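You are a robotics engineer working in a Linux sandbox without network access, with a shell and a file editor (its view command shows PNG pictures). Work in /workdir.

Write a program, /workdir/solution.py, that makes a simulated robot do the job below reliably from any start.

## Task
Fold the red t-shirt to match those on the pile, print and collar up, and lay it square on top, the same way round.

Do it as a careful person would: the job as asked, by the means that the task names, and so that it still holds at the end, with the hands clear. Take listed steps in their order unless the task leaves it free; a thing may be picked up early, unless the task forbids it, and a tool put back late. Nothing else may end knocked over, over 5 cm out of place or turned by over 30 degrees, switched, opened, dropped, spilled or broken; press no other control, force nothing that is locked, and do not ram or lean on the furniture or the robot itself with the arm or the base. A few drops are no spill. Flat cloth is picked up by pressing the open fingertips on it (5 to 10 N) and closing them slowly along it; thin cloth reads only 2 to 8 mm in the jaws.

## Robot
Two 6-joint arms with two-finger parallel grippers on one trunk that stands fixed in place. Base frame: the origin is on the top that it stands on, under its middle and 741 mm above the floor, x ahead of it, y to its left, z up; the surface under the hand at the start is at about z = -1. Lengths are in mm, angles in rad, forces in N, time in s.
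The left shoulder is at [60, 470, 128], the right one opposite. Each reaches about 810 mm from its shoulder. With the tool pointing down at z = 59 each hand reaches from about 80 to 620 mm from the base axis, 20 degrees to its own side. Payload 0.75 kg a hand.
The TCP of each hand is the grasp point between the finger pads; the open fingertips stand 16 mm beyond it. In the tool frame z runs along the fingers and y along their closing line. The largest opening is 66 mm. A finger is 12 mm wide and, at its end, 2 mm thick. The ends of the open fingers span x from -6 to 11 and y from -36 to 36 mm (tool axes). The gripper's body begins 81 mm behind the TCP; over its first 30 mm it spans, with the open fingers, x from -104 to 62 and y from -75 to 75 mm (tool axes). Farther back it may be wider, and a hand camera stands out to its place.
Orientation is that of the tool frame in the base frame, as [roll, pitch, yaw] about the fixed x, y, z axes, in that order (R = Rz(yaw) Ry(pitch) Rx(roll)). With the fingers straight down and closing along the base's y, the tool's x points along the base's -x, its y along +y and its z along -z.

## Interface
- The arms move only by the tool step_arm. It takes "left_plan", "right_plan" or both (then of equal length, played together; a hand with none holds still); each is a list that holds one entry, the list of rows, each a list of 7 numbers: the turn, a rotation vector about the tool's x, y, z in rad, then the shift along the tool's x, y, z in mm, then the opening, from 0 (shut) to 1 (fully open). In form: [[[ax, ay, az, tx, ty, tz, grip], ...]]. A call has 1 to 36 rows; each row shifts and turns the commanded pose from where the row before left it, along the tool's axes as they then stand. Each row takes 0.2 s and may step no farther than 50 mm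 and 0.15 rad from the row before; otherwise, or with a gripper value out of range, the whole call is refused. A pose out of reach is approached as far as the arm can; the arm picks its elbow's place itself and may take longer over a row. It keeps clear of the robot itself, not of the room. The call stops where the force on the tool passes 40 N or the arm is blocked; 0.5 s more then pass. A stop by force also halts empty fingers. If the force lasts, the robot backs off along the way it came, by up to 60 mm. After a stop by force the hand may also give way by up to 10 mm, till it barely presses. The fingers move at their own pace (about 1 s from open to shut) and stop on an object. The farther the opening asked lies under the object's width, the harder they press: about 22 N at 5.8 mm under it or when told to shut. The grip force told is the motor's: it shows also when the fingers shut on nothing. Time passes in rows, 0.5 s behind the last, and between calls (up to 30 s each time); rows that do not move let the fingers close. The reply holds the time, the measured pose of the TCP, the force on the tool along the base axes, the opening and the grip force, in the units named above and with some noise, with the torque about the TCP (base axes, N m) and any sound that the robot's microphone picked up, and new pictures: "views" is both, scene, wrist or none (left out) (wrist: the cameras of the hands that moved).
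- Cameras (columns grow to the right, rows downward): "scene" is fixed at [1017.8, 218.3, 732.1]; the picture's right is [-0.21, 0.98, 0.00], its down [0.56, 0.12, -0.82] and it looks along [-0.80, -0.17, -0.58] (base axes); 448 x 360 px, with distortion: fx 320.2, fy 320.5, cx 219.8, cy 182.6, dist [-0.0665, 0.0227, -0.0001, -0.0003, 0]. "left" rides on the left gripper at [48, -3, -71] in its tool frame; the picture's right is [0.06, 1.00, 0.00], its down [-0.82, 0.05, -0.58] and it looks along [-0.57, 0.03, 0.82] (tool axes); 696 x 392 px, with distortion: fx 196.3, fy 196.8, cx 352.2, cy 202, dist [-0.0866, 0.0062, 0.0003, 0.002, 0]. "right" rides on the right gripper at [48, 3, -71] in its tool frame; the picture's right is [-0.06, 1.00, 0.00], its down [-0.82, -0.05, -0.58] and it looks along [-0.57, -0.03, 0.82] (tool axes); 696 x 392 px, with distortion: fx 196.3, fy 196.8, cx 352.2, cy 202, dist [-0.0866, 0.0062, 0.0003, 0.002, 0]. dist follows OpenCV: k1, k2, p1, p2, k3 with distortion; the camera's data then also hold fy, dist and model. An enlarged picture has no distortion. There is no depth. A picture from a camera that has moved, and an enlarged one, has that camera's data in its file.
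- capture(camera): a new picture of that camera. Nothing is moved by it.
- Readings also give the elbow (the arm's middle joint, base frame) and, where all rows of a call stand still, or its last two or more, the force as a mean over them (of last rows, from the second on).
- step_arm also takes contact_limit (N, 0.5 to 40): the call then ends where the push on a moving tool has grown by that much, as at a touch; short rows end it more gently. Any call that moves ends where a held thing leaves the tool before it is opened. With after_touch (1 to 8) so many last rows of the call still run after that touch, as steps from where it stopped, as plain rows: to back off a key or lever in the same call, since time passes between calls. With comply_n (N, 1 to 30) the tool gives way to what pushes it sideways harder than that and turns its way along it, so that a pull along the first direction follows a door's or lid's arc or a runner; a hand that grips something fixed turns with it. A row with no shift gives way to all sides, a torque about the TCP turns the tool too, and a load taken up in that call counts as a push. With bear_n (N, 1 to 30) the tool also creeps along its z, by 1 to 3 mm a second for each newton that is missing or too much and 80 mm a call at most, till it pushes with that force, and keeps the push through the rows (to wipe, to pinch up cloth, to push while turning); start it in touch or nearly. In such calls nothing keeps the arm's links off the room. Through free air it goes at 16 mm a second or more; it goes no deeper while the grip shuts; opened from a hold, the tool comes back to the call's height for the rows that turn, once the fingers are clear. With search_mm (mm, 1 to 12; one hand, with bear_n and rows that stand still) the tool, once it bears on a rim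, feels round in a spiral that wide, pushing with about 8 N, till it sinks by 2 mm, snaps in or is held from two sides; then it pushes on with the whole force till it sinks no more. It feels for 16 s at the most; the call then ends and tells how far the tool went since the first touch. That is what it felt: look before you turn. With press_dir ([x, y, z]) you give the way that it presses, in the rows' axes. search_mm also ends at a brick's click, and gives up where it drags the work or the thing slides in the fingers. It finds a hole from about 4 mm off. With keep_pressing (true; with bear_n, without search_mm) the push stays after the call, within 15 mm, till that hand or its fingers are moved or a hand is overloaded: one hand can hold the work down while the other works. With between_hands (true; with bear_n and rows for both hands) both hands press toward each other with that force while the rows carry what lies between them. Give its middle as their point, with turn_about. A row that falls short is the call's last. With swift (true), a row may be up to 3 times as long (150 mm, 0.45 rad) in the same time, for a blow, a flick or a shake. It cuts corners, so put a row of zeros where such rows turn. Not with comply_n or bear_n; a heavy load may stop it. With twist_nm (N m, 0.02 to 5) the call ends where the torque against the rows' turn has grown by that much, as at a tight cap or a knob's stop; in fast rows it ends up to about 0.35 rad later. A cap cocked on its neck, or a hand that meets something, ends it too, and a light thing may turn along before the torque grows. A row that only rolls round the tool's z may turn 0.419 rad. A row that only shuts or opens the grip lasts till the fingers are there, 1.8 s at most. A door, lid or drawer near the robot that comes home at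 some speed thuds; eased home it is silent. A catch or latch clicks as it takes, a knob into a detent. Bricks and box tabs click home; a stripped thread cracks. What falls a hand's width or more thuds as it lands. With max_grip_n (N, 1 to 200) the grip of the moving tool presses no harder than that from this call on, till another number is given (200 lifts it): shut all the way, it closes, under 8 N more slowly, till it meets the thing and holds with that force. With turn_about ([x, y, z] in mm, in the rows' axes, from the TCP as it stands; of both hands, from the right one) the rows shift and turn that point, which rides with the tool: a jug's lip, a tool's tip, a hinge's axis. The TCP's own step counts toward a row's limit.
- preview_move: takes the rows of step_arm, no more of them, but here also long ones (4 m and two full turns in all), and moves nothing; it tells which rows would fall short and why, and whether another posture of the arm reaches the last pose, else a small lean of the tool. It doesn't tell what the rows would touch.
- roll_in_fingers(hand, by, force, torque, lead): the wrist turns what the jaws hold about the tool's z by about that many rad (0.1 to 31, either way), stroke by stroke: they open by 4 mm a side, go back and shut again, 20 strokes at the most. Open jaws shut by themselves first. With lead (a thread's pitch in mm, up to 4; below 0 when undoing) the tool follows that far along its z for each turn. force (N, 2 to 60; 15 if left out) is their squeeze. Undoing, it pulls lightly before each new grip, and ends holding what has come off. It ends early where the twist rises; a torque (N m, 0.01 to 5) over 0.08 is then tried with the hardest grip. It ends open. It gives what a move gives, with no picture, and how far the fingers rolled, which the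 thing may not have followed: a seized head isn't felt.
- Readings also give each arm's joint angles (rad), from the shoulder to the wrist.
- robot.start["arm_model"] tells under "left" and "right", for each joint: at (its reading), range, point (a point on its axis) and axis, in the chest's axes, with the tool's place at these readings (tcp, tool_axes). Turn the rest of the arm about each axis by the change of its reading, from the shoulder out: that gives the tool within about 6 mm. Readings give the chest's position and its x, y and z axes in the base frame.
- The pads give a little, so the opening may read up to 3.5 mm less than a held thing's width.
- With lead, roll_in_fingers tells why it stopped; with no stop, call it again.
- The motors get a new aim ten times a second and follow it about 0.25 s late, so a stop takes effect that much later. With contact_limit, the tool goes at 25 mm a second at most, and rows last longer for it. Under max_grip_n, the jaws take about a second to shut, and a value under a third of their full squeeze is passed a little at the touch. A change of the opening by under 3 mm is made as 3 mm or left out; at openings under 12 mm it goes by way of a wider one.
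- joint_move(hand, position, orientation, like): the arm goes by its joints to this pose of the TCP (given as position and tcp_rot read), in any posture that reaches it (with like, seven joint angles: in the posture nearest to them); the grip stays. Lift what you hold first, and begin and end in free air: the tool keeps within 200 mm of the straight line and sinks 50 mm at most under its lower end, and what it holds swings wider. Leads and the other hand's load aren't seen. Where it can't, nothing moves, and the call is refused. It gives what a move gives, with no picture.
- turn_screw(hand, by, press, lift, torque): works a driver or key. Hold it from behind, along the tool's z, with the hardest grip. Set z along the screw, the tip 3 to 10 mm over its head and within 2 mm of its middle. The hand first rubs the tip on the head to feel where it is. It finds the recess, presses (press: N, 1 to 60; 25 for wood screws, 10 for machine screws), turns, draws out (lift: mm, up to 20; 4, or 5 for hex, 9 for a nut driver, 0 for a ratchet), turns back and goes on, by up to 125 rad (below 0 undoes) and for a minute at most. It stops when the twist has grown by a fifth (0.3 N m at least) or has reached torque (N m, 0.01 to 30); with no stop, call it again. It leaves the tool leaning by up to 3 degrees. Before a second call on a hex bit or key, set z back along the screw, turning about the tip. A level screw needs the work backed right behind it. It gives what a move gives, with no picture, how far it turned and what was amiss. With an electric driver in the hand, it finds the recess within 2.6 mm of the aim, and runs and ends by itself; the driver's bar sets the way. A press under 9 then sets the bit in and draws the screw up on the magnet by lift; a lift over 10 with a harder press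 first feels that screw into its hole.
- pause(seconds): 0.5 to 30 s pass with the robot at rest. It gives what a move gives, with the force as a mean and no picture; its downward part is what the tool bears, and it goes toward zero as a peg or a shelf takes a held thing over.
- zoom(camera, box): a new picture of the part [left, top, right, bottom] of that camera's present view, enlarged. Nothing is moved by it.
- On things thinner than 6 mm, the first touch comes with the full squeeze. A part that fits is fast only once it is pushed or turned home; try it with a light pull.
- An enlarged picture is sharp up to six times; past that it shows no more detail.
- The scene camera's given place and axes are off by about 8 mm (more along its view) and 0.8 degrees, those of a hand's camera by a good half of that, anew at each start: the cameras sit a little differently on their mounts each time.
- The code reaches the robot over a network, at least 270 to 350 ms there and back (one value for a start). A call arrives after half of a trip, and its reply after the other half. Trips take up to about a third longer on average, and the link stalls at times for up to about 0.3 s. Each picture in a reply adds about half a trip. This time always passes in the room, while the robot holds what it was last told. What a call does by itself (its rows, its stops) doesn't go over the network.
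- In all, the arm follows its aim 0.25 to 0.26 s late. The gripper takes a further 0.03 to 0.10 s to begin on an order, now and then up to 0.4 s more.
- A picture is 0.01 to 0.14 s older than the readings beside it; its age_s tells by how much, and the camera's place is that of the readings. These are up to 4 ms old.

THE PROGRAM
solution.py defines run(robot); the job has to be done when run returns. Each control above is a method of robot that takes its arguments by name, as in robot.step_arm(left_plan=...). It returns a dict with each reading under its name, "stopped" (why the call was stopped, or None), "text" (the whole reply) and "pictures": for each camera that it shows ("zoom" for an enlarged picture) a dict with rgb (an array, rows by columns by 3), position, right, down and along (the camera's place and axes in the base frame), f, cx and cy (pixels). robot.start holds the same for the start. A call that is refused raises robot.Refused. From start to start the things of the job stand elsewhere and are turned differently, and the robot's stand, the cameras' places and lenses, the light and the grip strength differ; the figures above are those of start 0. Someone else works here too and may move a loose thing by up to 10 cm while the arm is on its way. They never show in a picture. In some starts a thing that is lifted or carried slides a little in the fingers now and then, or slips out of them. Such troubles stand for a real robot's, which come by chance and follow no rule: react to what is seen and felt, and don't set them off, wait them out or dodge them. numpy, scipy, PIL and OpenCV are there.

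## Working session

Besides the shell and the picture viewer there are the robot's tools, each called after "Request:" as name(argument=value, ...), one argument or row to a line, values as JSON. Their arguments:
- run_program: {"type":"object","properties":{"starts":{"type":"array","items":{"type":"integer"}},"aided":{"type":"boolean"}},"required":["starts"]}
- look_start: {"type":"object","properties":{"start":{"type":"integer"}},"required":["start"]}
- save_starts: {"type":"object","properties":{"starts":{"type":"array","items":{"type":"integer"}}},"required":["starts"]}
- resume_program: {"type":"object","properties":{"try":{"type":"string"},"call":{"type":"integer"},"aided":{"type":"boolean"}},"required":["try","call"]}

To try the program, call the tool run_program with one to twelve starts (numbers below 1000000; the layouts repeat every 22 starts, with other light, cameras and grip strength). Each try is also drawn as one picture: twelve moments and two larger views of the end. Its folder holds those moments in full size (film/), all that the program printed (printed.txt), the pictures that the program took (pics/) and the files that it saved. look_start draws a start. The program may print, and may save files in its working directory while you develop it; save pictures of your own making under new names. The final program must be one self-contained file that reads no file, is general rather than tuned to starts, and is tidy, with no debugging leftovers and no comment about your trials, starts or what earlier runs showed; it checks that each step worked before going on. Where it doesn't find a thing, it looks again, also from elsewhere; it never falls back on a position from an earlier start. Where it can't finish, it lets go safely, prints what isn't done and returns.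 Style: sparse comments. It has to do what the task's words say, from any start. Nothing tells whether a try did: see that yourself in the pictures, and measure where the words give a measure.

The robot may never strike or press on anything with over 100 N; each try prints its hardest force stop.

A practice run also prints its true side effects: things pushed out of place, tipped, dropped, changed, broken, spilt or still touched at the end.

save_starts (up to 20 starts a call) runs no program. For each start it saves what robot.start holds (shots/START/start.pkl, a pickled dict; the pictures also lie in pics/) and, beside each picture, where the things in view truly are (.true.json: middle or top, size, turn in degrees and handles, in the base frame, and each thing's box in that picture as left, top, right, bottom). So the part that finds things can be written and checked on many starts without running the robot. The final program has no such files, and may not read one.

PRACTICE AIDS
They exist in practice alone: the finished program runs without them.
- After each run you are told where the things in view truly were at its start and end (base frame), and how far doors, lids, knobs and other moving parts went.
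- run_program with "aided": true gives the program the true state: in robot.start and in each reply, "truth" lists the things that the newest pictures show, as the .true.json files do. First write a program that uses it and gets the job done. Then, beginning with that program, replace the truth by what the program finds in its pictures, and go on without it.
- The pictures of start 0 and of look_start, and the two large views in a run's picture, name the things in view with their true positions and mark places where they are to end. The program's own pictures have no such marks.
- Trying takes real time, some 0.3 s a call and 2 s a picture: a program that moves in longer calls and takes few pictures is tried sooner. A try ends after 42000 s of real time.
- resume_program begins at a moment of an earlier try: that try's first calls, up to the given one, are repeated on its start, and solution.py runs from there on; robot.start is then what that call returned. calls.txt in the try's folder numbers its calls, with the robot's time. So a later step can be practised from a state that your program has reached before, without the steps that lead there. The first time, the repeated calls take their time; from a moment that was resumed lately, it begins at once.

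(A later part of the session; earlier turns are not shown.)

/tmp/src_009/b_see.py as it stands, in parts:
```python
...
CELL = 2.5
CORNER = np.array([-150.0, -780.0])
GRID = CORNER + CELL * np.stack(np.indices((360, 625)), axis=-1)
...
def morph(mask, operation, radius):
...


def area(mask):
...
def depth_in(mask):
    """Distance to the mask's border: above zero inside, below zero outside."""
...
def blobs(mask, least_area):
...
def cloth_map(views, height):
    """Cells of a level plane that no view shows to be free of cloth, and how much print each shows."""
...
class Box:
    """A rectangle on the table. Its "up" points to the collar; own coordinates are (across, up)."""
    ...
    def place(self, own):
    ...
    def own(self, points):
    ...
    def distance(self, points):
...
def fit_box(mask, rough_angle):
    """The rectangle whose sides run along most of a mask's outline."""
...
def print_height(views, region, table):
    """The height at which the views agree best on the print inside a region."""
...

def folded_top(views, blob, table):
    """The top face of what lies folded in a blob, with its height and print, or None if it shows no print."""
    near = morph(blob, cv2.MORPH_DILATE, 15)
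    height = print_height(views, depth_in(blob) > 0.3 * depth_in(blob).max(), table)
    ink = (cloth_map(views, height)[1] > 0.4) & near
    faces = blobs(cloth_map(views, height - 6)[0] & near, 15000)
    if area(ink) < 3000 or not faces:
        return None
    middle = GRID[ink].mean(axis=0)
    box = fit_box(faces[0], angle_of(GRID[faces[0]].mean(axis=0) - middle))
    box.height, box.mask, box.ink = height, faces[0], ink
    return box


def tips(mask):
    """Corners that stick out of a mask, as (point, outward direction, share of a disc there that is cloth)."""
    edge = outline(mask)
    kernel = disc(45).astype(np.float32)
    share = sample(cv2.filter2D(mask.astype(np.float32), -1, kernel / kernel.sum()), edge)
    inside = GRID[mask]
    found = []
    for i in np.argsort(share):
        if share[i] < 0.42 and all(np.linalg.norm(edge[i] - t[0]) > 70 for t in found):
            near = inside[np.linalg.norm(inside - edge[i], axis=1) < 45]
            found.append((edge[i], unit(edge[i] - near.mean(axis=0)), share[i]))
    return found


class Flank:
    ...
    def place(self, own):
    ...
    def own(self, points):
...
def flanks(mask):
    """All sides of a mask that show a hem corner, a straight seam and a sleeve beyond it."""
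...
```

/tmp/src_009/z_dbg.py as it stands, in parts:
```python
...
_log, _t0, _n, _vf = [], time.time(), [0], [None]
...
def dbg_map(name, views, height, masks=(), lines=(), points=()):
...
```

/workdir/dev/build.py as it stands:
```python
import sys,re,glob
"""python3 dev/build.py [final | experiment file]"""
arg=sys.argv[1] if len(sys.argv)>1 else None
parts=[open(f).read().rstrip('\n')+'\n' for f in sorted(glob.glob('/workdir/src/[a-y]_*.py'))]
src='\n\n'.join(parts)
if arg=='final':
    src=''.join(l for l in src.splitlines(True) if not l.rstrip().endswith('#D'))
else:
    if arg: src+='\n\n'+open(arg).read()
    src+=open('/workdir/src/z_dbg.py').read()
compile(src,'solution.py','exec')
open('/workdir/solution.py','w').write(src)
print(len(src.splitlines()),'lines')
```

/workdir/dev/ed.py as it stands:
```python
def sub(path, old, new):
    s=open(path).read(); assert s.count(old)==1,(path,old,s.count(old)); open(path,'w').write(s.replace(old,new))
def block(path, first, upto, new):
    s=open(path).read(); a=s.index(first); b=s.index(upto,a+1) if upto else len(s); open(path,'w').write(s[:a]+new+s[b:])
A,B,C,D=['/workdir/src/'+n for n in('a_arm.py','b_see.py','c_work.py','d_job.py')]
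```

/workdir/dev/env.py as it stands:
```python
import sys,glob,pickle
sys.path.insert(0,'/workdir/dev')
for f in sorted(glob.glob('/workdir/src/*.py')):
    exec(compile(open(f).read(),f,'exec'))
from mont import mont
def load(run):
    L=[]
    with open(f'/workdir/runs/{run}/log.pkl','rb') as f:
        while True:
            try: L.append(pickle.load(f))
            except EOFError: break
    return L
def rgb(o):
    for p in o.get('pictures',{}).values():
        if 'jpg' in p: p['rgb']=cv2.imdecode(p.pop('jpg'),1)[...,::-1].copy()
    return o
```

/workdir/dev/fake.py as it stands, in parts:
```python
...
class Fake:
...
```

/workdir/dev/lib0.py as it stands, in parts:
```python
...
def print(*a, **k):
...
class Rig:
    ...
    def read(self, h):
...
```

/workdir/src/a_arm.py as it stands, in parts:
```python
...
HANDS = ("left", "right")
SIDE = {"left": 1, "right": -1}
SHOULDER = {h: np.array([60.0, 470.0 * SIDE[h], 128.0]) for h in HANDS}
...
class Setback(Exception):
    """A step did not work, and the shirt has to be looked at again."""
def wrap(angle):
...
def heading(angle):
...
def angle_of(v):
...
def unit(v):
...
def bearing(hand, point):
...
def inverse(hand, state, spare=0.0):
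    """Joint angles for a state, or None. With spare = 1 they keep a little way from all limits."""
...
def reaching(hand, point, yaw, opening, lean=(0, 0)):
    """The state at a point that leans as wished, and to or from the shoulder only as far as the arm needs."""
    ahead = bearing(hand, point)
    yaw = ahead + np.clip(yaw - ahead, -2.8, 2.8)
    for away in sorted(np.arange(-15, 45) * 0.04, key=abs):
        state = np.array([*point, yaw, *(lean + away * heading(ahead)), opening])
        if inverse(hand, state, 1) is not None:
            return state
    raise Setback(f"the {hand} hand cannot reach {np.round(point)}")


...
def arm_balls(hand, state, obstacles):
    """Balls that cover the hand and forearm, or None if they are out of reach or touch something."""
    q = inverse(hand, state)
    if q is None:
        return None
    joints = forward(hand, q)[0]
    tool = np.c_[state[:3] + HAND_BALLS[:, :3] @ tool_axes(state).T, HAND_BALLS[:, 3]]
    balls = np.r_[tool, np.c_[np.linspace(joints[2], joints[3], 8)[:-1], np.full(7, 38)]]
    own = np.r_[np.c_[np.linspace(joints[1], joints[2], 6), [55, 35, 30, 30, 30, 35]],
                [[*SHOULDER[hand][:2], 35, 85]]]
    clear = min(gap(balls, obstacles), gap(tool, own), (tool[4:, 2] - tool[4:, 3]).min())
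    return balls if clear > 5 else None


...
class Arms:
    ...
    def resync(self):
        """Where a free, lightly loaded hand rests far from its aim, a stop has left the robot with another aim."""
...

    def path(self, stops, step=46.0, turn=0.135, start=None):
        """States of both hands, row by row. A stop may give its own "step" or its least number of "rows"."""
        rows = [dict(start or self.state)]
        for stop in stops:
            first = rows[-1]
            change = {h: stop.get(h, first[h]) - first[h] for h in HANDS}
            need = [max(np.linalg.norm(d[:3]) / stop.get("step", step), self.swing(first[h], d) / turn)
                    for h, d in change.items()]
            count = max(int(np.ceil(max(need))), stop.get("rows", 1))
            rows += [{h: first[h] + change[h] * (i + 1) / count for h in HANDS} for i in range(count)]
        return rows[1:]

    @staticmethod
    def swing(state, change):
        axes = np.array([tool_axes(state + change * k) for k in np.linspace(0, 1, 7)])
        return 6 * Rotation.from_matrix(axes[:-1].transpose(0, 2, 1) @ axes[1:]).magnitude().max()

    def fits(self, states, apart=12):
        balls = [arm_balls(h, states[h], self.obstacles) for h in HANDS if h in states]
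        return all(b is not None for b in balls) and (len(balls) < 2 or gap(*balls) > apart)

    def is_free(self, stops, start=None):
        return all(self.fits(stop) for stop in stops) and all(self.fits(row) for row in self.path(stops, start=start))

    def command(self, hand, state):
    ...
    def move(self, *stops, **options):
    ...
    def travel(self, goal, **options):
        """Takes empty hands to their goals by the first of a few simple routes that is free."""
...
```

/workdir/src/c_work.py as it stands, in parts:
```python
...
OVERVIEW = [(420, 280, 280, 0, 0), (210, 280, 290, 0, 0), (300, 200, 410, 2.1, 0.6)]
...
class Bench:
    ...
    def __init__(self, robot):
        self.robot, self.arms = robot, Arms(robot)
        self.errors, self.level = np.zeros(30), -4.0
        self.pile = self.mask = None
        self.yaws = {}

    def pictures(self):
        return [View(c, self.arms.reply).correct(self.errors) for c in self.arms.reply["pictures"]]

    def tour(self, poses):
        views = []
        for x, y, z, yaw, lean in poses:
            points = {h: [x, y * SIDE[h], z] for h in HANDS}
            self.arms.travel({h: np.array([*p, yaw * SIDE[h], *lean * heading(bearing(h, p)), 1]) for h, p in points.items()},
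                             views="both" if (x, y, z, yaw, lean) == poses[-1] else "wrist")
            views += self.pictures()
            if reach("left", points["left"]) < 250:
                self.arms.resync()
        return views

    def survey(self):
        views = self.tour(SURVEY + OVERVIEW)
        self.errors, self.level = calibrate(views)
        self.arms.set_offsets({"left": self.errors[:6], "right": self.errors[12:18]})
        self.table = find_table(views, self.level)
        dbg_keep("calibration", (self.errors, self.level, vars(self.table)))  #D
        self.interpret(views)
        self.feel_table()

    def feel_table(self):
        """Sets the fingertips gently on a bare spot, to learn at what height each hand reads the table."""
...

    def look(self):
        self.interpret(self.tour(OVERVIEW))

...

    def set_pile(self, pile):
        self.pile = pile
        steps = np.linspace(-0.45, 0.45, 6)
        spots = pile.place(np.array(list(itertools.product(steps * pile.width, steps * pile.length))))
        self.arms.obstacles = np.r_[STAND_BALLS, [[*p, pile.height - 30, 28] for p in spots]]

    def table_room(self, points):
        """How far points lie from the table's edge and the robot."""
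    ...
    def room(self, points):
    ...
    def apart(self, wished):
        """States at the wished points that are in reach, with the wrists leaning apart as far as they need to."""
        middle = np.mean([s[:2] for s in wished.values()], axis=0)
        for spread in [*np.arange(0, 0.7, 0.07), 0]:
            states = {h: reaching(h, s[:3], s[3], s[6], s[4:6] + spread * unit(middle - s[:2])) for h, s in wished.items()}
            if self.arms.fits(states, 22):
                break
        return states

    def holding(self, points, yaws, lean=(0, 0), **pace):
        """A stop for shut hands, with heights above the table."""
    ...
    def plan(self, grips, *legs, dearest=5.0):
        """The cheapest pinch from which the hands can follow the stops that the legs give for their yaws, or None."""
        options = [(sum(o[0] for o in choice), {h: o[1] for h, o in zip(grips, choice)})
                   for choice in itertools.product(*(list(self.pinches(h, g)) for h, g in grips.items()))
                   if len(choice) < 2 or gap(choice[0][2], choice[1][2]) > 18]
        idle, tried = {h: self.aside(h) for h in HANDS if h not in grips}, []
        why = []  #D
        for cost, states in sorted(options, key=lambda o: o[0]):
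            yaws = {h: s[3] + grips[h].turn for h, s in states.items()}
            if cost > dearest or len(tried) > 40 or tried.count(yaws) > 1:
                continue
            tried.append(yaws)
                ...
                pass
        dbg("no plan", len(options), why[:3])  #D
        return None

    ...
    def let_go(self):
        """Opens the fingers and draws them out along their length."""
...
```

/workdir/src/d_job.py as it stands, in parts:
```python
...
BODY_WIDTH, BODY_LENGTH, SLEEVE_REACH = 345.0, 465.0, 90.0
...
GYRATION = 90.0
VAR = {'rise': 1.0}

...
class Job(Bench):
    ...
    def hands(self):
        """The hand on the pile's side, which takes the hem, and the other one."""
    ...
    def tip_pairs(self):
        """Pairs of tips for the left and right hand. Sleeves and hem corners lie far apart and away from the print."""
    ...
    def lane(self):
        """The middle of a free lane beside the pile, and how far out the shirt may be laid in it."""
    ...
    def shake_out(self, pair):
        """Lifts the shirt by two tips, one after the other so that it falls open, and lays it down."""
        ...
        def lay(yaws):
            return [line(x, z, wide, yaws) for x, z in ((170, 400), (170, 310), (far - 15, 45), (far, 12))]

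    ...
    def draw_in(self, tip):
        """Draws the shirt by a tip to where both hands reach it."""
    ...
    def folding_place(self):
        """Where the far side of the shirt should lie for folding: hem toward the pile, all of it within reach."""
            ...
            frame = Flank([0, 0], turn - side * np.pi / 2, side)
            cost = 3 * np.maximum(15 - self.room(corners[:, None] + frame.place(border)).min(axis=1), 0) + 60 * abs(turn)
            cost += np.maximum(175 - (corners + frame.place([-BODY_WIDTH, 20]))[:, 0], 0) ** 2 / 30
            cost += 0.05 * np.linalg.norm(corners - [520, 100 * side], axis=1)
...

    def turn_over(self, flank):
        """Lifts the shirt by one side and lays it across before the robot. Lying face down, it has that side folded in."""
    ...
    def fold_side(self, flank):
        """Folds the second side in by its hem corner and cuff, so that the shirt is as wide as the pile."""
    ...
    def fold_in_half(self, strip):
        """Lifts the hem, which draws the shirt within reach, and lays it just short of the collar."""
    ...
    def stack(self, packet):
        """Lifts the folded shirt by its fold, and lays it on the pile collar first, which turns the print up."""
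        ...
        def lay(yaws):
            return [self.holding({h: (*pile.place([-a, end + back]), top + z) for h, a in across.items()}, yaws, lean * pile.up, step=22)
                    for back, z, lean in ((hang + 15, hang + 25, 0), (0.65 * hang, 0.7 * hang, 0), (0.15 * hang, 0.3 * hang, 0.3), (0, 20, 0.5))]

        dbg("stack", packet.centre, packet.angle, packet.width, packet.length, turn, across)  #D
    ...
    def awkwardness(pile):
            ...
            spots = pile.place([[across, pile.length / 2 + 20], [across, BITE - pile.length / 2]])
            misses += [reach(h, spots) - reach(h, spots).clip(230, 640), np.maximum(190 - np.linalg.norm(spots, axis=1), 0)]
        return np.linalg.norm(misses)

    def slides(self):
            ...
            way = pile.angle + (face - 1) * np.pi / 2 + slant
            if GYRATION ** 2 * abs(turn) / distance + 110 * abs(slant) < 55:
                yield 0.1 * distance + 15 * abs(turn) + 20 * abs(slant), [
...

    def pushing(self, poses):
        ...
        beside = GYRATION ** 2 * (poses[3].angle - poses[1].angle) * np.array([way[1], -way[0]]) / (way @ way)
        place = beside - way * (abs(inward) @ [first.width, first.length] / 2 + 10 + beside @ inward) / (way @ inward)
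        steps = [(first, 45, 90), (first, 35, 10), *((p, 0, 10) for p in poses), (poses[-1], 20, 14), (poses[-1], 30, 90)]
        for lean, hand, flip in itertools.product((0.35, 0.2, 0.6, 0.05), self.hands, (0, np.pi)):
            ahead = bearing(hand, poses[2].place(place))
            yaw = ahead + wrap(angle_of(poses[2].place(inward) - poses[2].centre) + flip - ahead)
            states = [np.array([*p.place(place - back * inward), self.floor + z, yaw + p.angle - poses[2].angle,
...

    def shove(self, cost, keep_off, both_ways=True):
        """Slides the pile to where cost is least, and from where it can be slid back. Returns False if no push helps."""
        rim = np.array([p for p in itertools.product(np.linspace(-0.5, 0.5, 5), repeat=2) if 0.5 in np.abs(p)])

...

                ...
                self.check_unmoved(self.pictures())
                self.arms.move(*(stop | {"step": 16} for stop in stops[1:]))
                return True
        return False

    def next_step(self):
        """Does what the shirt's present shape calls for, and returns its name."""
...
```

```bash
cd /workdir && python3 - <<'E'
exec(open('/workdir/dev/ed.py').read())
sub(A,"[[*SHOULDER[hand][:2], 35, 85]]]","[[*SHOULDER[hand][:2] - [10, 0], 25, 125]]]")
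block(B,"def folded_top(","def tips(",'''def folded_top(views, blob, table, height=None):
    """The top face of what lies folded in a blob, with its height and print, or None if it shows no print."""
    near = morph(blob, cv2.MORPH_DILATE, 15)
    height = height or print_height(views, depth_in(blob) > 0.3 * depth_in(blob).max(), table)
    ink = (cloth_map(views, height)[1] > 0.4) & near
    faces = blobs(cloth_map(views, height - 6)[0] & near, 15000)
    if area(ink) < 3000 or not faces:
        return None
    middle = GRID[ink].mean(axis=0)
    box = fit_box(faces[0], angle_of(GRID[faces[0]].mean(axis=0) - middle))
    box.height, box.mask, box.print = height, faces[0], middle
    return box


''')
block(C,"    def tour(","    def survey(",'''    def tour(self, poses, hands=HANDS):
        views = []
        for x, y, z, yaw, lean in poses:
            points = {h: [x, y * SIDE[h], z] for h in hands}
            self.arms.travel({h: reaching(h, p, yaw * SIDE[h], 1, lean * heading(bearing(h, p))) for h, p in points.items()},
                             views="both" if (x, y, z, yaw, lean) == poses[-1] else "wrist")
            views += self.pictures()
            if (x, y, z, yaw, lean) == OVERVIEW[1]:
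                self.arms.resync()
        return views

''')
block(C,"    def look(","    def set_pile(",'''    def look(self, closely_at=None):
        views = self.tour(OVERVIEW)
        if closely_at is not None:
            x, y = closely_at
            views += self.tour([(max(x + dx, 260), max(abs(y) + dy, 60), 200, 0, 0) for dx, dy in ((-40, -90), (90, 0), (-40, 90))],
                               HANDS[:1] if y > 0 else HANDS[1:])
        self.interpret(views)

    def interpret(self, views):
        self.views = views
        self.cloth, self.ink = cloth_map(views, self.level + 6)
        for blob in blobs(self.cloth, 30000) if not self.stacked else ():
            top = area(blob) < 90000 and folded_top(views, blob, self.level, self.pile and self.pile.height)
            if top and top.height > self.level + 25 and area(top.mask ^ (top.distance(GRID) < 0)) < 0.1 * area(top.mask):
                self.set_pile(top)
        if self.pile is None:
            raise Setback("no pile in view")
        rest = blobs(morph(self.cloth & (self.pile.distance(GRID) > 12), cv2.MORPH_OPEN, 8), 12000)
        self.mask = rest[0] if rest else np.zeros_like(self.cloth)
        dbg("look", _n[0], "area", area(self.mask), "pile", self.pile.centre.round(), np.degrees(self.pile.angle).round(), round(self.pile.width), round(self.pile.length), round(self.pile.height - self.level), self.pile.own(self.pile.print).round())  #D
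        dbg_map("look", views, self.level + 6, [self.mask], [self.pile, self.table], [t[0] for t in tips(self.mask)] if rest else [])  #D
        if not rest and not self.stacked:
            raise Setback("no shirt in view")

''')
sub(C,"        self.yaws = {}\n\n    def pictures","        self.stacked = False\n        self.yaws = {}\n\n    def pictures")
sub(D,'''            cost = 3 * np.maximum(15 - self.room(corners[:, None] + frame.place(border)).min(axis=1), 0) + 60 * abs(turn)
''','''            points = corners[:, None] + frame.place(border)
            cost = 3 * np.maximum(15 - self.table_room(points).min(axis=1), 0) + 60 * abs(turn)
            cost += 0.2 * np.maximum(55 - self.pile.distance(points).min(axis=1), 0)
''')
sub(D,'''            return [self.holding({h: (*pile.place([-a, end + back]), top + z) for h, a in across.items()}, yaws, lean * pile.up, step=22)
                    for back, z, lean in ((hang + 15, hang + 25, 0), (0.65 * hang, 0.7 * hang, 0), (0.15 * hang, 0.3 * hang, 0.3), (0, 20, 0.5))]
''','''            slope = np.linspace((hang + 15, hang + 25, 0), (0.15 * hang, 0.3 * hang, 0.2), 5)
            return [self.holding({h: (*pile.place([-a, end + back]), top + z) for h, a in across.items()}, yaws, lean * pile.up, step=30)
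                    for back, z, lean in [*slope, (0, 20, 0.5)]]
''')
sub(D,"for lean, hand, flip in itertools.product((0.35, 0.2, 0.6, 0.05), self.hands, (0, np.pi)):","for lean, hand in itertools.product((0.35, 0.2, 0.6, 0.1), self.hands):")
sub(D,"poses[2].centre) + flip - ahead)","poses[2].centre) + np.pi - ahead)")
sub(D,'''                self.arms.move(*(stop | {"step": 16} for stop in stops[1:]))
''','''                self.arms.move(*(stop | {"step": 22} for stop in stops[1:]))
                self.look(poses[-1].centre)
''')
sub(D,"abs(inward) @ [first.width, first.length] / 2 + 10 +","abs(inward) @ [first.width, first.length] / 2 + 5 +")
block(D,"    def next_step(",None,'''    def shove_until(self, cost, enough, **options):
        for _ in range(4):
            if cost(self.pile) < enough or not self.shove(cost, **options):
                break

    def clear_folding_place(self):
        hem = self.folding_place().place(np.linspace([-50, 0], [-BODY_WIDTH, 0], 12))
        self.shove_until(lambda pile: max(75 - pile.distance(hem).min(), 0), 30)

    def misplacement(self, pile):
        return np.hypot(np.linalg.norm(pile.centre - self.home.centre), 80 * wrap(pile.angle - self.home.angle))

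    def next_step(self):
        """Does what the shirt's present shape calls for, and returns its name."""
        side = SIDE[self.hands[0]]
        ink = area((self.ink > 0.4) & self.mask)
        box = fit_box(self.mask, -side * np.pi / 2)
        dbg("box", box.centre.round(), np.degrees(box.angle).round(), round(box.width), round(box.length), round(area(self.mask) / box.width / box.length, 2), "ink", ink)  #D
        if ink < 2500 and abs(box.width - self.pile.width) < 50 and abs(area(self.mask) / (box.width * box.length) - 1) < 0.1:
            if abs(box.length - self.pile.length - 8) < 35:
                self.shove_until(self.awkwardness, 55)
                if self.stack(fit_box(self.mask, box.angle)):
                    self.stacked = True
                    return "stack"
            if abs(box.length - BODY_LENGTH) < 45 and box.width < 245 and self.fold_in_half(box):
                return "half"
        found = sorted(flanks(self.mask), key=lambda f: np.linalg.norm(f.corner - [200, 0]) + 20 * f.misfit)
        dbg("flanks", [(f.corner.round().tolist(), round(np.degrees(f.angle)), f.handed, round(f.misfit), round(f.width), round(f.length)) for f in found])  #D
        for flank in found:
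            if ink < 600 and flank.length > BODY_LENGTH - 30 and flank.width < BODY_WIDTH - 40 and self.fold_side(flank):
                return "side"
        for flank in found:
            self.clear_folding_place()
            if self.turn_over(flank):
                return "turn"
        pair = self.tip_pairs()[0]
        if self.shake_out(pair):
            return "shake"
        if any(self.draw_in(tip) for tip in sorted(pair.values(), key=lambda t: np.linalg.norm(t[0] - [290, 0]))):
            return "draw"
        raise Setback("the shirt is out of reach")
''')
sub(D,"def shove(self, cost, keep_off, both_ways=True):","def shove(self, cost, both_ways=True):")
sub(D,'''        rim = np.array(''','''        keep_off = depth_in(self.mask).clip(-999)
        rim = np.array(''')
E
cat > dev/t6.py <<'E'
"""plan all steps on ideal shapes"""
exec(open('/workdir/dev/env.py').read()); exec(open('/workdir/dev/fake.py').read())
C=pickle.load(open('/workdir/dev/cache.pkl','rb'))
dbg_move=lambda *a:None; dbg_map=lambda *a:None
Job.check_unmoved=lambda *a:None
def box(d):
    b=Box([0,0],0); vars(b).update(d); return b
def poly(P):
    m=np.zeros(GRID.shape[:2],np.uint8); cv2.fillPoly(m,[np.round((np.array(P)-CORNER)/CELL)[:,::-1].astype(np.int32)],1); return m>0
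last=[None]; _dbg=dbg
def dbg(*a):
    if a[0]=='shove': last[0]=a[4],np.radians(a[5])
    if a[0]=='no plan' or '-v' in sys.argv: _dbg(*a)
def moved(j,at=None):
    p=Box(*last[0],j.pile.width,j.pile.length); p.height=j.pile.height; p.mask=j.pile.mask; j.set_pile(p); R.append('push')
Job.look=moved
class NoView:
    ink=cloth=clear=None
    def from_above(self,h,*l): return [np.zeros(GRID.shape[:2],np.float32)]*(len(l)+1)
Job.pictures=lambda j:[NoView()]
for k,c in C.items():
    if [a for a in sys.argv[1:] if a!='-v'] and k not in sys.argv[1:]: continue
    t=time.time()
    j=Job(Fake(c['start'])); j.level=j.floor=c['level']; j.table=box(c['table']); j.set_pile(box(c['pile'])); j.mask=c['mask']; j.ink=0*j.mask; j.home=j.pile
    R=[]; ok=lambda n,v: R.append(n if v else n.upper()+'-FAILS')
    ok('shake',j.shake_out(c['pair']))
    y,far=j.lane(); side=SIDE[j.hands[0]]; x=far-300
    j.mask=poly([(x,y-172),(x,y+172),(x+205,y+172),(x+295,y+255),(x+310,y+230),(x+310,y-230),(x+295,y-255),(x+205,y-172)])
    F=sorted(flanks(j.mask),key=lambda f:np.linalg.norm(f.corner-[200,0]))
    j.clear_folding_place()
    ok('turn',j.turn_over(F[0]))
    g=j.folding_place()
    if side<0:
        j.mask=poly(g.place([[0,0],[0,290],[30,270],[90,330],[0,400],[-110,465],[-235,465],[-345,400],[-435,330],[-375,270],[-345,290],[-345,0]]))
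        F=sorted(flanks(j.mask),key=lambda f:np.linalg.norm(f.corner-[200,0])); ok('turn',j.turn_over(F[0]))
    j.mask=poly(g.place([[-75,0],[-75,455],[-110,465],[-235,465],[-345,400],[-435,330],[-375,270],[-345,290],[-345,0]]))
    ok('side',j.fold_side(max(flanks(j.mask),key=lambda f:f.length)))
    j.mask=poly(g.place([[-70,0],[-70,455],[-110,465],[-235,465],[-275,455],[-275,0]]))
    ok('half',j.fold_in_half(fit_box(j.mask,-side*np.pi/2)))
    e=g.own(j.arms.state[j.hands[1]][:2])[1]+35
    j.mask=poly(g.place([[-70,e],[-70,e-236],[-275,e-236],[-275,e]]))
    j.shove_until(j.awkwardness,55)
    ok('stack',j.stack(fit_box(j.mask,-side*np.pi/2)))
    j.mask=j.mask&False
    j.shove_until(j.misplacement,25,both_ways=False)
    print('#####',k,j.home.centre.round(),'place',g.corner,np.degrees(g.angle).round(),*R,round(j.misplacement(j.pile)),j.arms.reply['t'],round(time.time()-t))
E
(python3 dev/t6.py 110 111 113 114 116 117 119 121 > /tmp/o1 2>&1 & python3 dev/t6.py 122 123 128 129 14 16 5 61 >/tmp/o2 2>&1; wait; cat /tmp/o1 /tmp/o2 | cut -c1-330)
```

```text
/workdir/src/b_see.py:30: RuntimeWarning: overflow encountered in multiply
  return CELL * np.where(mask, inner - 0.5, 0.5 - outer)
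no plan 202 []
##### 110 [289. 250.] place [525.  50.] -90.0 SHAKE-FAILS turn side half push stack push 1 103.2 4
no plan 501 []
no plan 789 ["stop 11 ['left ik'] {'left': [190.5, -158.0, 76.9, 1.4, 0.4, -0.4], 'right': [217.3, -312.7, 76.9, 1.7, 0.3, 0.1]}", "stop 11 ['left ik'] {'left': [190.5, -158.0, 76.9, 1.4, 0.4, -0.4], 'right': [217.3, -312.7, 76.9, 1.7, 0.3, 0.1]}", "stop 11 ['left ik'] {'left': [190.5, -158.0, 76.9, 1.4, 0.4, -0.4], 'right': [21
##### 111 [ 267. -225.] place [525. -50.] 90.0 SHAKE-FAILS turn turn side half STACK-FAILS 0 86.1 7
##### 113 [394. 347.] place [525.  55.] -90.0 shake turn side half push stack push 1 126.8 5
no plan 0 []
##### 114 [318. 112.] place [525.  50.] -90.0 SHAKE-FAILS push turn side half push stack push 2 110.9 6
no plan 1452 ["stop 4 ['right hit'] {'left': [178.0, 185.0, 289.9, 0.8, 0.0, 0.0], 'right': [74.9, 69.1, 289.9, 0.8, 0.0, 0.4]}", "stop 4 ['right hit'] {'left': [178.0, 185.0, 289.9, 0.8, 0.0, 0.0], 'right': [74.9, 69.1, 289.9, 0.8, 0.0, 0.4]}", "stop 4 ['right hit'] {'left': [178.0, 185.0, 289.9, 0.6, 0.0, 0.0], 'right': [74.9,
##### 116 [192. 261.] place [525.  50.] -90.0 shake turn side half push STACK-FAILS push 18 104.7 10
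no plan 3226 []
##### 117 [355. 222.] place [525.  50.] -90.0 SHAKE-FAILS turn side half push stack push 1 105.1 4
no plan 627 ["stop 11 ['left ik'] {'left': [128.7, -126.9, 74.0, 1.3, 0.4, -0.3], 'right': [164.0, -279.9, 74.0, 1.8, 0.3, 0.1]}", "stop 11 ['left ik'] {'left': [128.7, -126.9, 74.0, 1.3, 0.4, -0.3], 'right': [164.0, -279.9, 74.0, 1.8, 0.3, 0.1]}", "stop 11 ['left ik'] {'left': [128.7, -126.9, 74.0, 1.3, 0.4, -0.3], 'right': [16
##### 119 [ 212. -262.] place [525. -50.] 90.0 shake turn turn side half push STACK-FAILS push 16 129.8 9
##### 121 [322. 454.] place [525.  50.] -90.0 shake turn side half push stack push 1 128.9 5
/workdir/src/b_see.py:30: RuntimeWarning: overflow encountered in multiply
  return CELL * np.where(mask, inner - 0.5, 0.5 - outer)
##### 122 [352. 446.] place [525.  50.] -90.0 shake turn side half push stack push 1 128.2 6
##### 123 [ 199. -198.] place [525. -55.] 90.0 shake push turn turn side half push stack push 22 157.4 8
no plan 613 []
##### 128 [295. 276.] place [525.  50.] -90.0 SHAKE-FAILS turn side half push stack push 11 105.9 5
##### 129 [276. 197.] place [525.  50.] -90.0 shake push turn side half push stack push push 18 142.8 6
##### 14 [225. 198.] place [525.  50.] -90.0 shake push turn side half push stack push 9 129.7 6
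##### 16 [351. 289.] place [525.  50.] -90.0 shake turn side half push stack push 1 125.0 5
##### 5 [261. 221.] place [525.  50.] -90.0 shake turn side half push stack push 1 125.3 5
##### 61 [334. 327.] place [525.  50.] -90.0 shake turn side half push stack push 1 124.4 5
```

```bash
cd /workdir && python3 - <<'E'
exec(open('/workdir/dev/ed.py').read())
block(A,"    def path(self","    @staticmethod\n    def swing",'''    def divide(self, stops, start, step, turn):
        rows = [dict(start or self.state)]
        for stop in stops:
            first = rows[-1]
            change = {h: stop.get(h, first[h]) - first[h] for h in HANDS}
            need = [max(np.linalg.norm(d[:3]) / stop.get("step", step), self.swing(first[h], d) / turn)
                    for h, d in change.items()]
            count = max(int(np.ceil(max(need))), stop.get("rows", 1))
            rows += [{h: first[h] + change[h] * (i + 1) / count for h in HANDS} for i in range(count)]
        return rows[1:]

    def path(self, stops, start=None):
        """States of both hands, row by row. A stop may give its own "step" or its least number of "rows"."""
        rows = [{h: s if inverse(h, s) is not None else reaching(h, s[:3], s[3], s[6], s[4:6]) for h, s in row.items()}
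                for row in self.divide(stops, start, 46.0, 0.135)]
        return self.divide(rows, start, 46.5, 0.14)

''')
sub(A,'''        return all(self.fits(stop) for stop in stops) and all(self.fits(row) for row in self.path(stops, start=start))
''','''        try:
            return all(self.fits(stop) for stop in stops) and all(self.fits(row) for row in self.path(stops, start))
        except Setback:
            return False
''')
sub(B,"CELL * np.where(mask, inner - 0.5, 0.5 - outer)","CELL * np.where(mask, inner - 0.5, 0.5 - outer).clip(-999, 999)")
sub(D,"depth_in(self.mask).clip(-999)","depth_in(self.mask)")
sub(D,"+ 110 * abs(slant) < 55:","+ 110 * abs(slant) < (78, 62)[face % 2]:")
sub(D,"np.maximum(190 - np.linalg.norm(spots, axis=1), 0)]","np.maximum(140 - spots[:, 0], 0)]")
E
(python3 dev/t6.py 111 116 119 -v > /tmp/o1 2>&1 & python3 dev/t6.py  123 110 117 128 -v >/tmp/o2 2>&1; wait; cat /tmp/o1 /tmp/o2 | grep -E "^(###|shove|no plan)" | sed -E 's/array\(//; s/([0-9]\.[0-9])[0-9]+/\1/g; s/ +/ /g' | cut -c1-330)
```

```text
no plan 501 []
no plan 789 ["stop 11 ['left ik'] {'left': [197.3, -156.9, 86.3, 1.4, 0.3, -0.4], 'right': [224.1, -311.6, 86.3, 1.7, 0.2, 0.0]}", "stop 11 ['left ik'] {'left': [197.3, -156.9, 86.3, 1.4, 0.3, -0.4], 'right': [224.1, -311.6, 86.3, 1.7, 0.2, 0.0]}", "stop 11 ['left ik'] {'left': [197.3, -156.9, 86.3, 1.4, 0.3, -0.4], 'right': [22
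##### 111 [ 267. -225.] place [525. -50.] 90.0 SHAKE-FAILS turn turn side half STACK-FAILS 0 86.1 9
shove {'left': [ 59.5, 267.2, 3.9 , -2.6, 0.1, 0.0, 1. ])} 149 95 [340. 249.] -182.0
shove {'left': [400.9, 354.4, 3.9 , 1.5, -0.0, -0.3, 1. ])} 96 3 [320. 193.] -199.0
shove {'left': [431.7, 161.7, 3.9 , -0.3, -0.1, 0.0, 1. ])} 159 44 [191. 230.] -176.0
shove {'left': [252.3, 126.5, 3.9 , -1.5, -0.0, 0.3, 1. ])} 44 29 [189. 245.] -170.0
shove {'left': [260.8, 148.5, 3.9 , -1.3 , -0.0, 0.3, 1. ])} 28 16 [186. 260.] -164.0
##### 116 [192. 261.] place [525. 50.] -90.0 shake turn side half push push stack push push push 16 144.0 9
shove {'right': [ 235.7, -379.8, 6.8, -1.8, 0.0, 0.0, 1. ])} 134 34 [ 216. -202.] 8.0
no plan 726 ["stop 11 ['left ik'] {'left': [142.5, -133.1, 81.1, 1.4, 0.3, -0.4], 'right': [164.3, -288.5, 81.1, 1.7, 0.3, 0.1]}", "stop 11 ['left ik'] {'left': [142.5, -133.1, 81.1, 1.4, 0.3, -0.4], 'right': [164.3, -288.5, 81.1, 1.7, 0.3, 0.1]}", "stop 11 ['left ik'] {'left': [142.5, -133.1, 81.1, 1.4, 0.3, -0.4], 'right': [16
shove {'right': [272.4, -85.4, 6.8, 1.7, 0.0, -0.3, 1. ])} 68 15 [ 213. -247.] -15.0
##### 119 [ 212. -262.] place [525. -50.] 90.0 shake turn turn side half push STACK-FAILS push 15 129.1 11
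no plan 202 []
shove {'left': [281.6, 360.3, 6.7, 1.3, -0.0, -0.3, 1. ])} 91 0 [290. 175.] 175.0
shove {'left': [285.9, 67.4, 6.7, -1.6, 0.0, 0.3, 1. ])} 75 1 [289. 250.] 169.0
##### 110 [289. 250.] place [525. 50.] -90.0 SHAKE-FAILS turn side half push stack push 1 103.2 5
no plan 3226 []
shove {'left': [465.4, 261.0, 2.6, 0.2, -0.3, -0.0, 1. ])} 110 11 [273. 185.] -182.0
shove {'left': [153.9, 124.6, 2.6, -3.1, 0.3, -0.0, 1. ])} 93 1 [355. 221.] -165.0
##### 117 [355. 222.] place [525. 50.] -90.0 SHAKE-FAILS turn side half push stack push 1 105.3 5
shove {'right': [ 98.4, -149.5, 8.6, 2.5, 0.0, -0.0, 1. ])} 49 0 [ 306. -253.] -21.0
shove {'right': [ 328.7, -375.3, 8.6, -1.9, 0.1, 0.3, 1. ])} 160 11 [ 311. -179.] 13.0
shove {'right': [ 424.7, -177.6, 8.6, 0.2 , -0.3, -0.0, 1. ])} 130 20 [ 193. -188.] -21.0
##### 123 [ 199. -198.] place [525. -55.] 90.0 shake push turn turn side half push stack push 20 157.0 9
no plan 613 []
shove {'left': [305.8, 389.9, 5.6, 1.8, 0.0, -0.3, 1. ])} 139 0 [291. 171.] -182.0
shove {'left': [302.2, 63.1, 5.6, -1.6, 0.0, 0.3, 1. ])} 108 10 [289. 275.] -159.0
##### 128 [295. 276.] place [525. 50.] -90.0 SHAKE-FAILS turn side half push stack push 11 106.1 5
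```

```bash
cd /workdir && python3 - <<'E'
exec(open('/workdir/dev/ed.py').read())
sub(C,'dbg("no plan", len(options), why[:3])','dbg("no plan", len(options), *[f"\\n   {np.round(list(y.values()), 1)} {w}" for y, w in zip(tried, why)][::3])')
E
python3 dev/t6.py 111 | cut -c1-200
```

```text
no plan 501
no plan 789 
   [1.7 1.7] stop 11 ['left ik'] {'left': [197.3, -156.9, 86.3, 1.4, 0.3, -0.4], 'right': [224.1, -311.6, 86.3, 1.7, 0.2, 0.0]} 
   [1.7 1.5] stop 11 ['left ik'] {'left': [197.3, -156.9, 86.3, 1.4, 0.3, -0.4], 'right': [224.1, -311.6, 86.3, 1.5, 0.2, 0.0]} 
   [1.7 2. ] stop 11 ['left ik'] {'left': [197.3, -156.9, 86.3, 1.4, 0.3, -0.4], 'right': [224.1, -311.6, 86.3, 2.0, 0.2, 0.0]} 
   [1.7 1.2] stop 11 ['left ik'] {'left': [197.3, -156.9, 86.3, 1.4, 0.3, -0.4], 'right': [224.1, -311.6, 86.3, 1.2, 0.2, 0.0]} 
   [1.5 1.5] stop 11 ['left ik'] {'left': [197.3, -156.9, 86.3, 1.4, 0.3, -0.4], 'right': [224.1, -311.6, 86.3, 1.5, 0.2, 0.0]} 
   [1.7 1.2] stop 11 ['left ik'] {'left': [197.3, -156.9, 86.3, 1.4, 0.3, -0.4], 'right': [224.1, -311.6, 86.3, 1.2, 0.2, 0.0]} 
   [1.7 2.3] stop 11 ['left ik'] {'left': [197.3, -156.9, 86.3, 1.4, 0.3, -0.4], 'right': [224.1, -311.6, 86.3, 2.3, 0.2, 0.0]} 
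   [-1.4  1.7] stop 11 each other {'left': [185.4, -158.9, 69.8, -1.4, 0.4, -0.3], 'right': [212.1, -313.6, 69.8, 1.7, 0.3, 0.2]} 
   [-1.7  1.7] stop 11 each other {'left': [185.4, -158.9, 69.8, -1.7, 0.4, -0.3], 'right': [212.1, -313.6, 69.8, 1.7, 0.3, 0.2]} 
   [1.5 4.4] stop 11 ['left ik'] {'left': [197.3, -156.9, 86.3, 1.4, 0.3, -0.4], 'right': [224.1, -311.6, 86.3, 3.6, 0.2, 0.0]} 
   [1.5 2.3] stop 11 ['left ik'] {'left': [197.3, -156.9, 86.3, 1.4, 0.3, -0.4], 'right': [224.1, -311.6, 86.3, 2.3, 0.2, 0.0]} 
   [-1.4  1.7] stop 1 each other {'left': [431.0, -0.9, 108.6, -3.1, 0.3, -0.2], 'right': [274.0, -0.9, 108.6, -0.0, 0.6, 0.1]} 
   [1.7 4.9] stop 11 ['left ik'] {'left': [197.3, -156.9, 86.3, 1.4, 0.3, -0.4], 'right': [224.1, -311.6, 86.3, 3.6, 0.2, 0.0]} 
   [-1.4  2. ] stop 11 each other {'left': [185.4, -158.9, 69.8, -1.4, 0.4, -0.3], 'right': [212.1, -313.6, 69.8, 2.0, 0.3, 0.2]}
##### 111 [ 267. -225.] place [525. -50.] 90.0 SHAKE-FAILS turn turn side half STACK-FAILS 0 86.1 8
```

```bash
cd /workdir && python3 - <<'E'
exec(open('/workdir/dev/ed.py').read())
sub(A,'''    yaw = ahead + np.clip(yaw - ahead, -2.8, 2.8)
    for away in sorted(np.arange(-15, 45) * 0.04, key=abs):
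        state = np.array([*point, yaw, *(lean + away * heading(ahead)), opening])''','''    for away, roll in itertools.product(sorted(np.arange(-15, 45) * 0.04, key=abs), (2.8, 2.6, 2.4)):
        state = np.array([*point, ahead + np.clip(yaw - ahead, -roll, roll), *(lean + away * heading(ahead)), opening])''')
sub(C,'dbg("no plan", len(options), *[f"\\n   {np.round(list(y.values()), 1)} {w}" for y, w in zip(tried, why)][::3])','dbg("no plan", len(options), *[f"\\n   {np.round(list(y.values()), 1)} {w}" for y, w in zip(tried, why)][::12])')
sub(D,"        self.interpret(views)\n        self.feel","        self.interpret(views)\n        self.feel") if 0 else None
sub(C,"        self.interpret(views)\n        self.feel_table()","        self.interpret(views)\n        self.home = self.pile\n        self.feel_table()")
sub(D,"((170, 400), (170, 310), (far - 15, 45), (far, 12))]","((170, 400), (170, 310), (far - 15, 50), (far, 30), (far - VAR['back'], 12))]")
sub(D,"VAR = {'rise': 1.0}","VAR = {'rise': 1.0, 'back': 30}")
E
cat > dev/e5.py <<'E'
def experiment(robot):
    VAR.update(VARS.get(int(os.getcwd().split('start')[-1]), {}))
    j = Job(robot)
    j.survey()
    done = []
    for k in range(8):
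        try:
            what = j.next_step()
        except Setback as e:
            what = "!" + str(e)[:40]; dbg("SETBACK", e)
            if j.yaws: j.let_go()
        done.append(what)
        if what == "stack":
            for k in range(2):
                if not k: j.look(j.pile.centre)
                top = folded_top(j.views, j.cloth & (j.pile.distance(GRID) < 80), j.level)
                if top: dbg("TOP", j.pile.own(top.centre).round(), round(top.width), round(top.length), np.degrees(wrap(top.angle - j.pile.angle)).round(), top.height - j.level, j.pile.own(top.print).round())
                dbg_map("end", j.views, j.pile.height + 12, [], [j.pile])
                break
            break
        j.look()
        if done.count("shake") > 1 or done.count("turn") > 2 or sum(w[0] == "!" for w in done) > 1 or time.time() - _t0 > 3300: break
    print(*done, j.arms.reply["t"])
VARS = {116: {'rise': 0.5}, 16: {'rise': 0.5}, 122: {'rise': 0.5}}
E
(python3 dev/t6.py 110 111 113 114 116 117 119 121 > /tmp/o1 2>&1 & python3 dev/t6.py 122 123 128 129 14 16 5 61 >/tmp/o2 2>&1; wait; cat /tmp/o1 /tmp/o2 | grep -v "^no plan [0-9]*$" | cut -c1-230); python3 dev/build.py dev/e5.py
```

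```text
##### 110 [289. 250.] place [525.  50.] -90.0 SHAKE-FAILS turn side half push stack push 1 103.2 5
no plan 789 
   [1.7 1.7] stop 11 ['left hit'] {'left': [170.0, -161.6, 48.6, 1.2, 0.6, -0.3], 'right': [196.8, -316.3, 48.6, 1.7, 0.5, 0.1]} 
   [1.5 1.5] stop 11 ['left hit'] {'left': [170.0, -161.6, 48.6, 1.2, 0.6, -0.3], 'right': [196.8, -316.3, 48.6, 1.5, 0.5, 0.1]} 
   [-1.7  1.7] stop 11 each other {'left': [185.4, -158.9, 69.8, -1.7, 0.4, -0.3], 'right': [212.1, -313.6, 69.8, 1.7, 0.3, 0.2]} 
   [1.7 4.9] stop 11 ['left hit', 'right hit'] {'left': [170.0, -161.6, 48.6, 1.2, 0.6, -0.3], 'right': [196.8, -316.3, 48.6, 3.6, 0.5, 0.1]}
##### 111 [ 267. -225.] place [525. -50.] 90.0 SHAKE-FAILS turn turn side half STACK-FAILS 0 86.1 10
##### 113 [394. 347.] place [525.  55.] -90.0 shake turn side half push stack push 1 127.0 6
##### 114 [318. 112.] place [525.  50.] -90.0 SHAKE-FAILS push turn side half push stack push 2 110.9 6
##### 116 [192. 261.] place [525.  50.] -90.0 shake turn side half push push stack push push push 16 144.2 9
##### 117 [355. 222.] place [525.  50.] -90.0 SHAKE-FAILS turn side half push stack push 1 105.3 5
no plan 726 
   [1.4 1.7] stop 11 ['left hit'] {'left': [132.2, -134.5, 66.9, 1.2, 0.4, -0.2], 'right': [154.0, -290.0, 66.9, 1.7, 0.4, 0.1]} 
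   [1.4 1.2] stop 11 ['left hit'] {'left': [132.2, -134.5, 66.9, 1.2, 0.4, -0.2], 'right': [154.0, -290.0, 66.9, 1.2, 0.4, 0.1]} 
   [1.2 2. ] stop 11 ['left hit'] {'left': [132.2, -134.5, 66.9, 1.2, 0.4, -0.2], 'right': [154.0, -290.0, 66.9, 2.0, 0.4, 0.1]} 
   [1.2 4.3] stop 11 ['left hit'] {'left': [132.2, -134.5, 66.9, 1.2, 0.4, -0.2], 'right': [154.0, -290.0, 66.9, 3.9, 0.4, 0.1]}
##### 119 [ 212. -262.] place [525. -50.] 90.0 shake turn turn side half push STACK-FAILS push 15 129.2 13
##### 121 [322. 454.] place [525.  50.] -90.0 shake turn side half push stack push 1 129.1 6
##### 122 [352. 446.] place [525.  50.] -90.0 shake turn side half push stack push 1 128.4 6
##### 123 [ 199. -198.] place [525. -55.] 90.0 shake push turn turn side half push stack push 20 159.6 9
##### 128 [295. 276.] place [525.  50.] -90.0 SHAKE-FAILS turn side half push stack push 11 106.1 5
##### 129 [276. 197.] place [525.  50.] -90.0 shake push turn side half push stack push 18 133.5 7
##### 14 [225. 198.] place [525.  50.] -90.0 shake push turn side half push stack push 19 130.8 7
##### 16 [351. 289.] place [525.  50.] -90.0 shake turn side half push stack push 1 125.2 6
##### 5 [261. 221.] place [525.  50.] -90.0 shake turn side half push stack push 1 125.5 6
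##### 61 [334. 327.] place [525.  50.] -90.0 shake turn side half push stack push 1 126.8 6
1325 lines
```

```bash
cd /workdir && python3 - <<'E'
exec(open('/workdir/dev/ed.py').read())
sub(C,'''        for spread in [*np.arange(0, 0.7, 0.07), 0]:
            states = {h: reaching(h, s[:3], s[3], s[6], s[4:6] + spread * unit(middle - s[:2])) for h, s in wished.items()}''','''        for kept, spread in [*itertools.product((1, 0.5, 0), np.arange(0, 0.7, 0.07)), (1, 0)]:
            states = {h: reaching(h, s[:3], s[3], s[6], kept * s[4:6] + spread * unit(middle - s[:2])) for h, s in wished.items()}''')
sub(C,"pile.height - 30, 28]","pile.height - 36, 28]")
E
(python3 dev/t6.py 111 > /tmp/o1 2>&1 & python3 dev/t6.py 119 >/tmp/o2 2>&1; wait; cat /tmp/o1 /tmp/o2 | grep -v "^no plan [0-9]*$" | cut -c1-230); python3 dev/build.py dev/e5.py
```

```text
##### 111 [ 267. -225.] place [525. -50.] 90.0 SHAKE-FAILS turn turn side half stack 0 107.2 5
##### 119 [ 212. -262.] place [525. -50.] 90.0 shake turn turn side half push stack push 15 146.4 7
1325 lines
```

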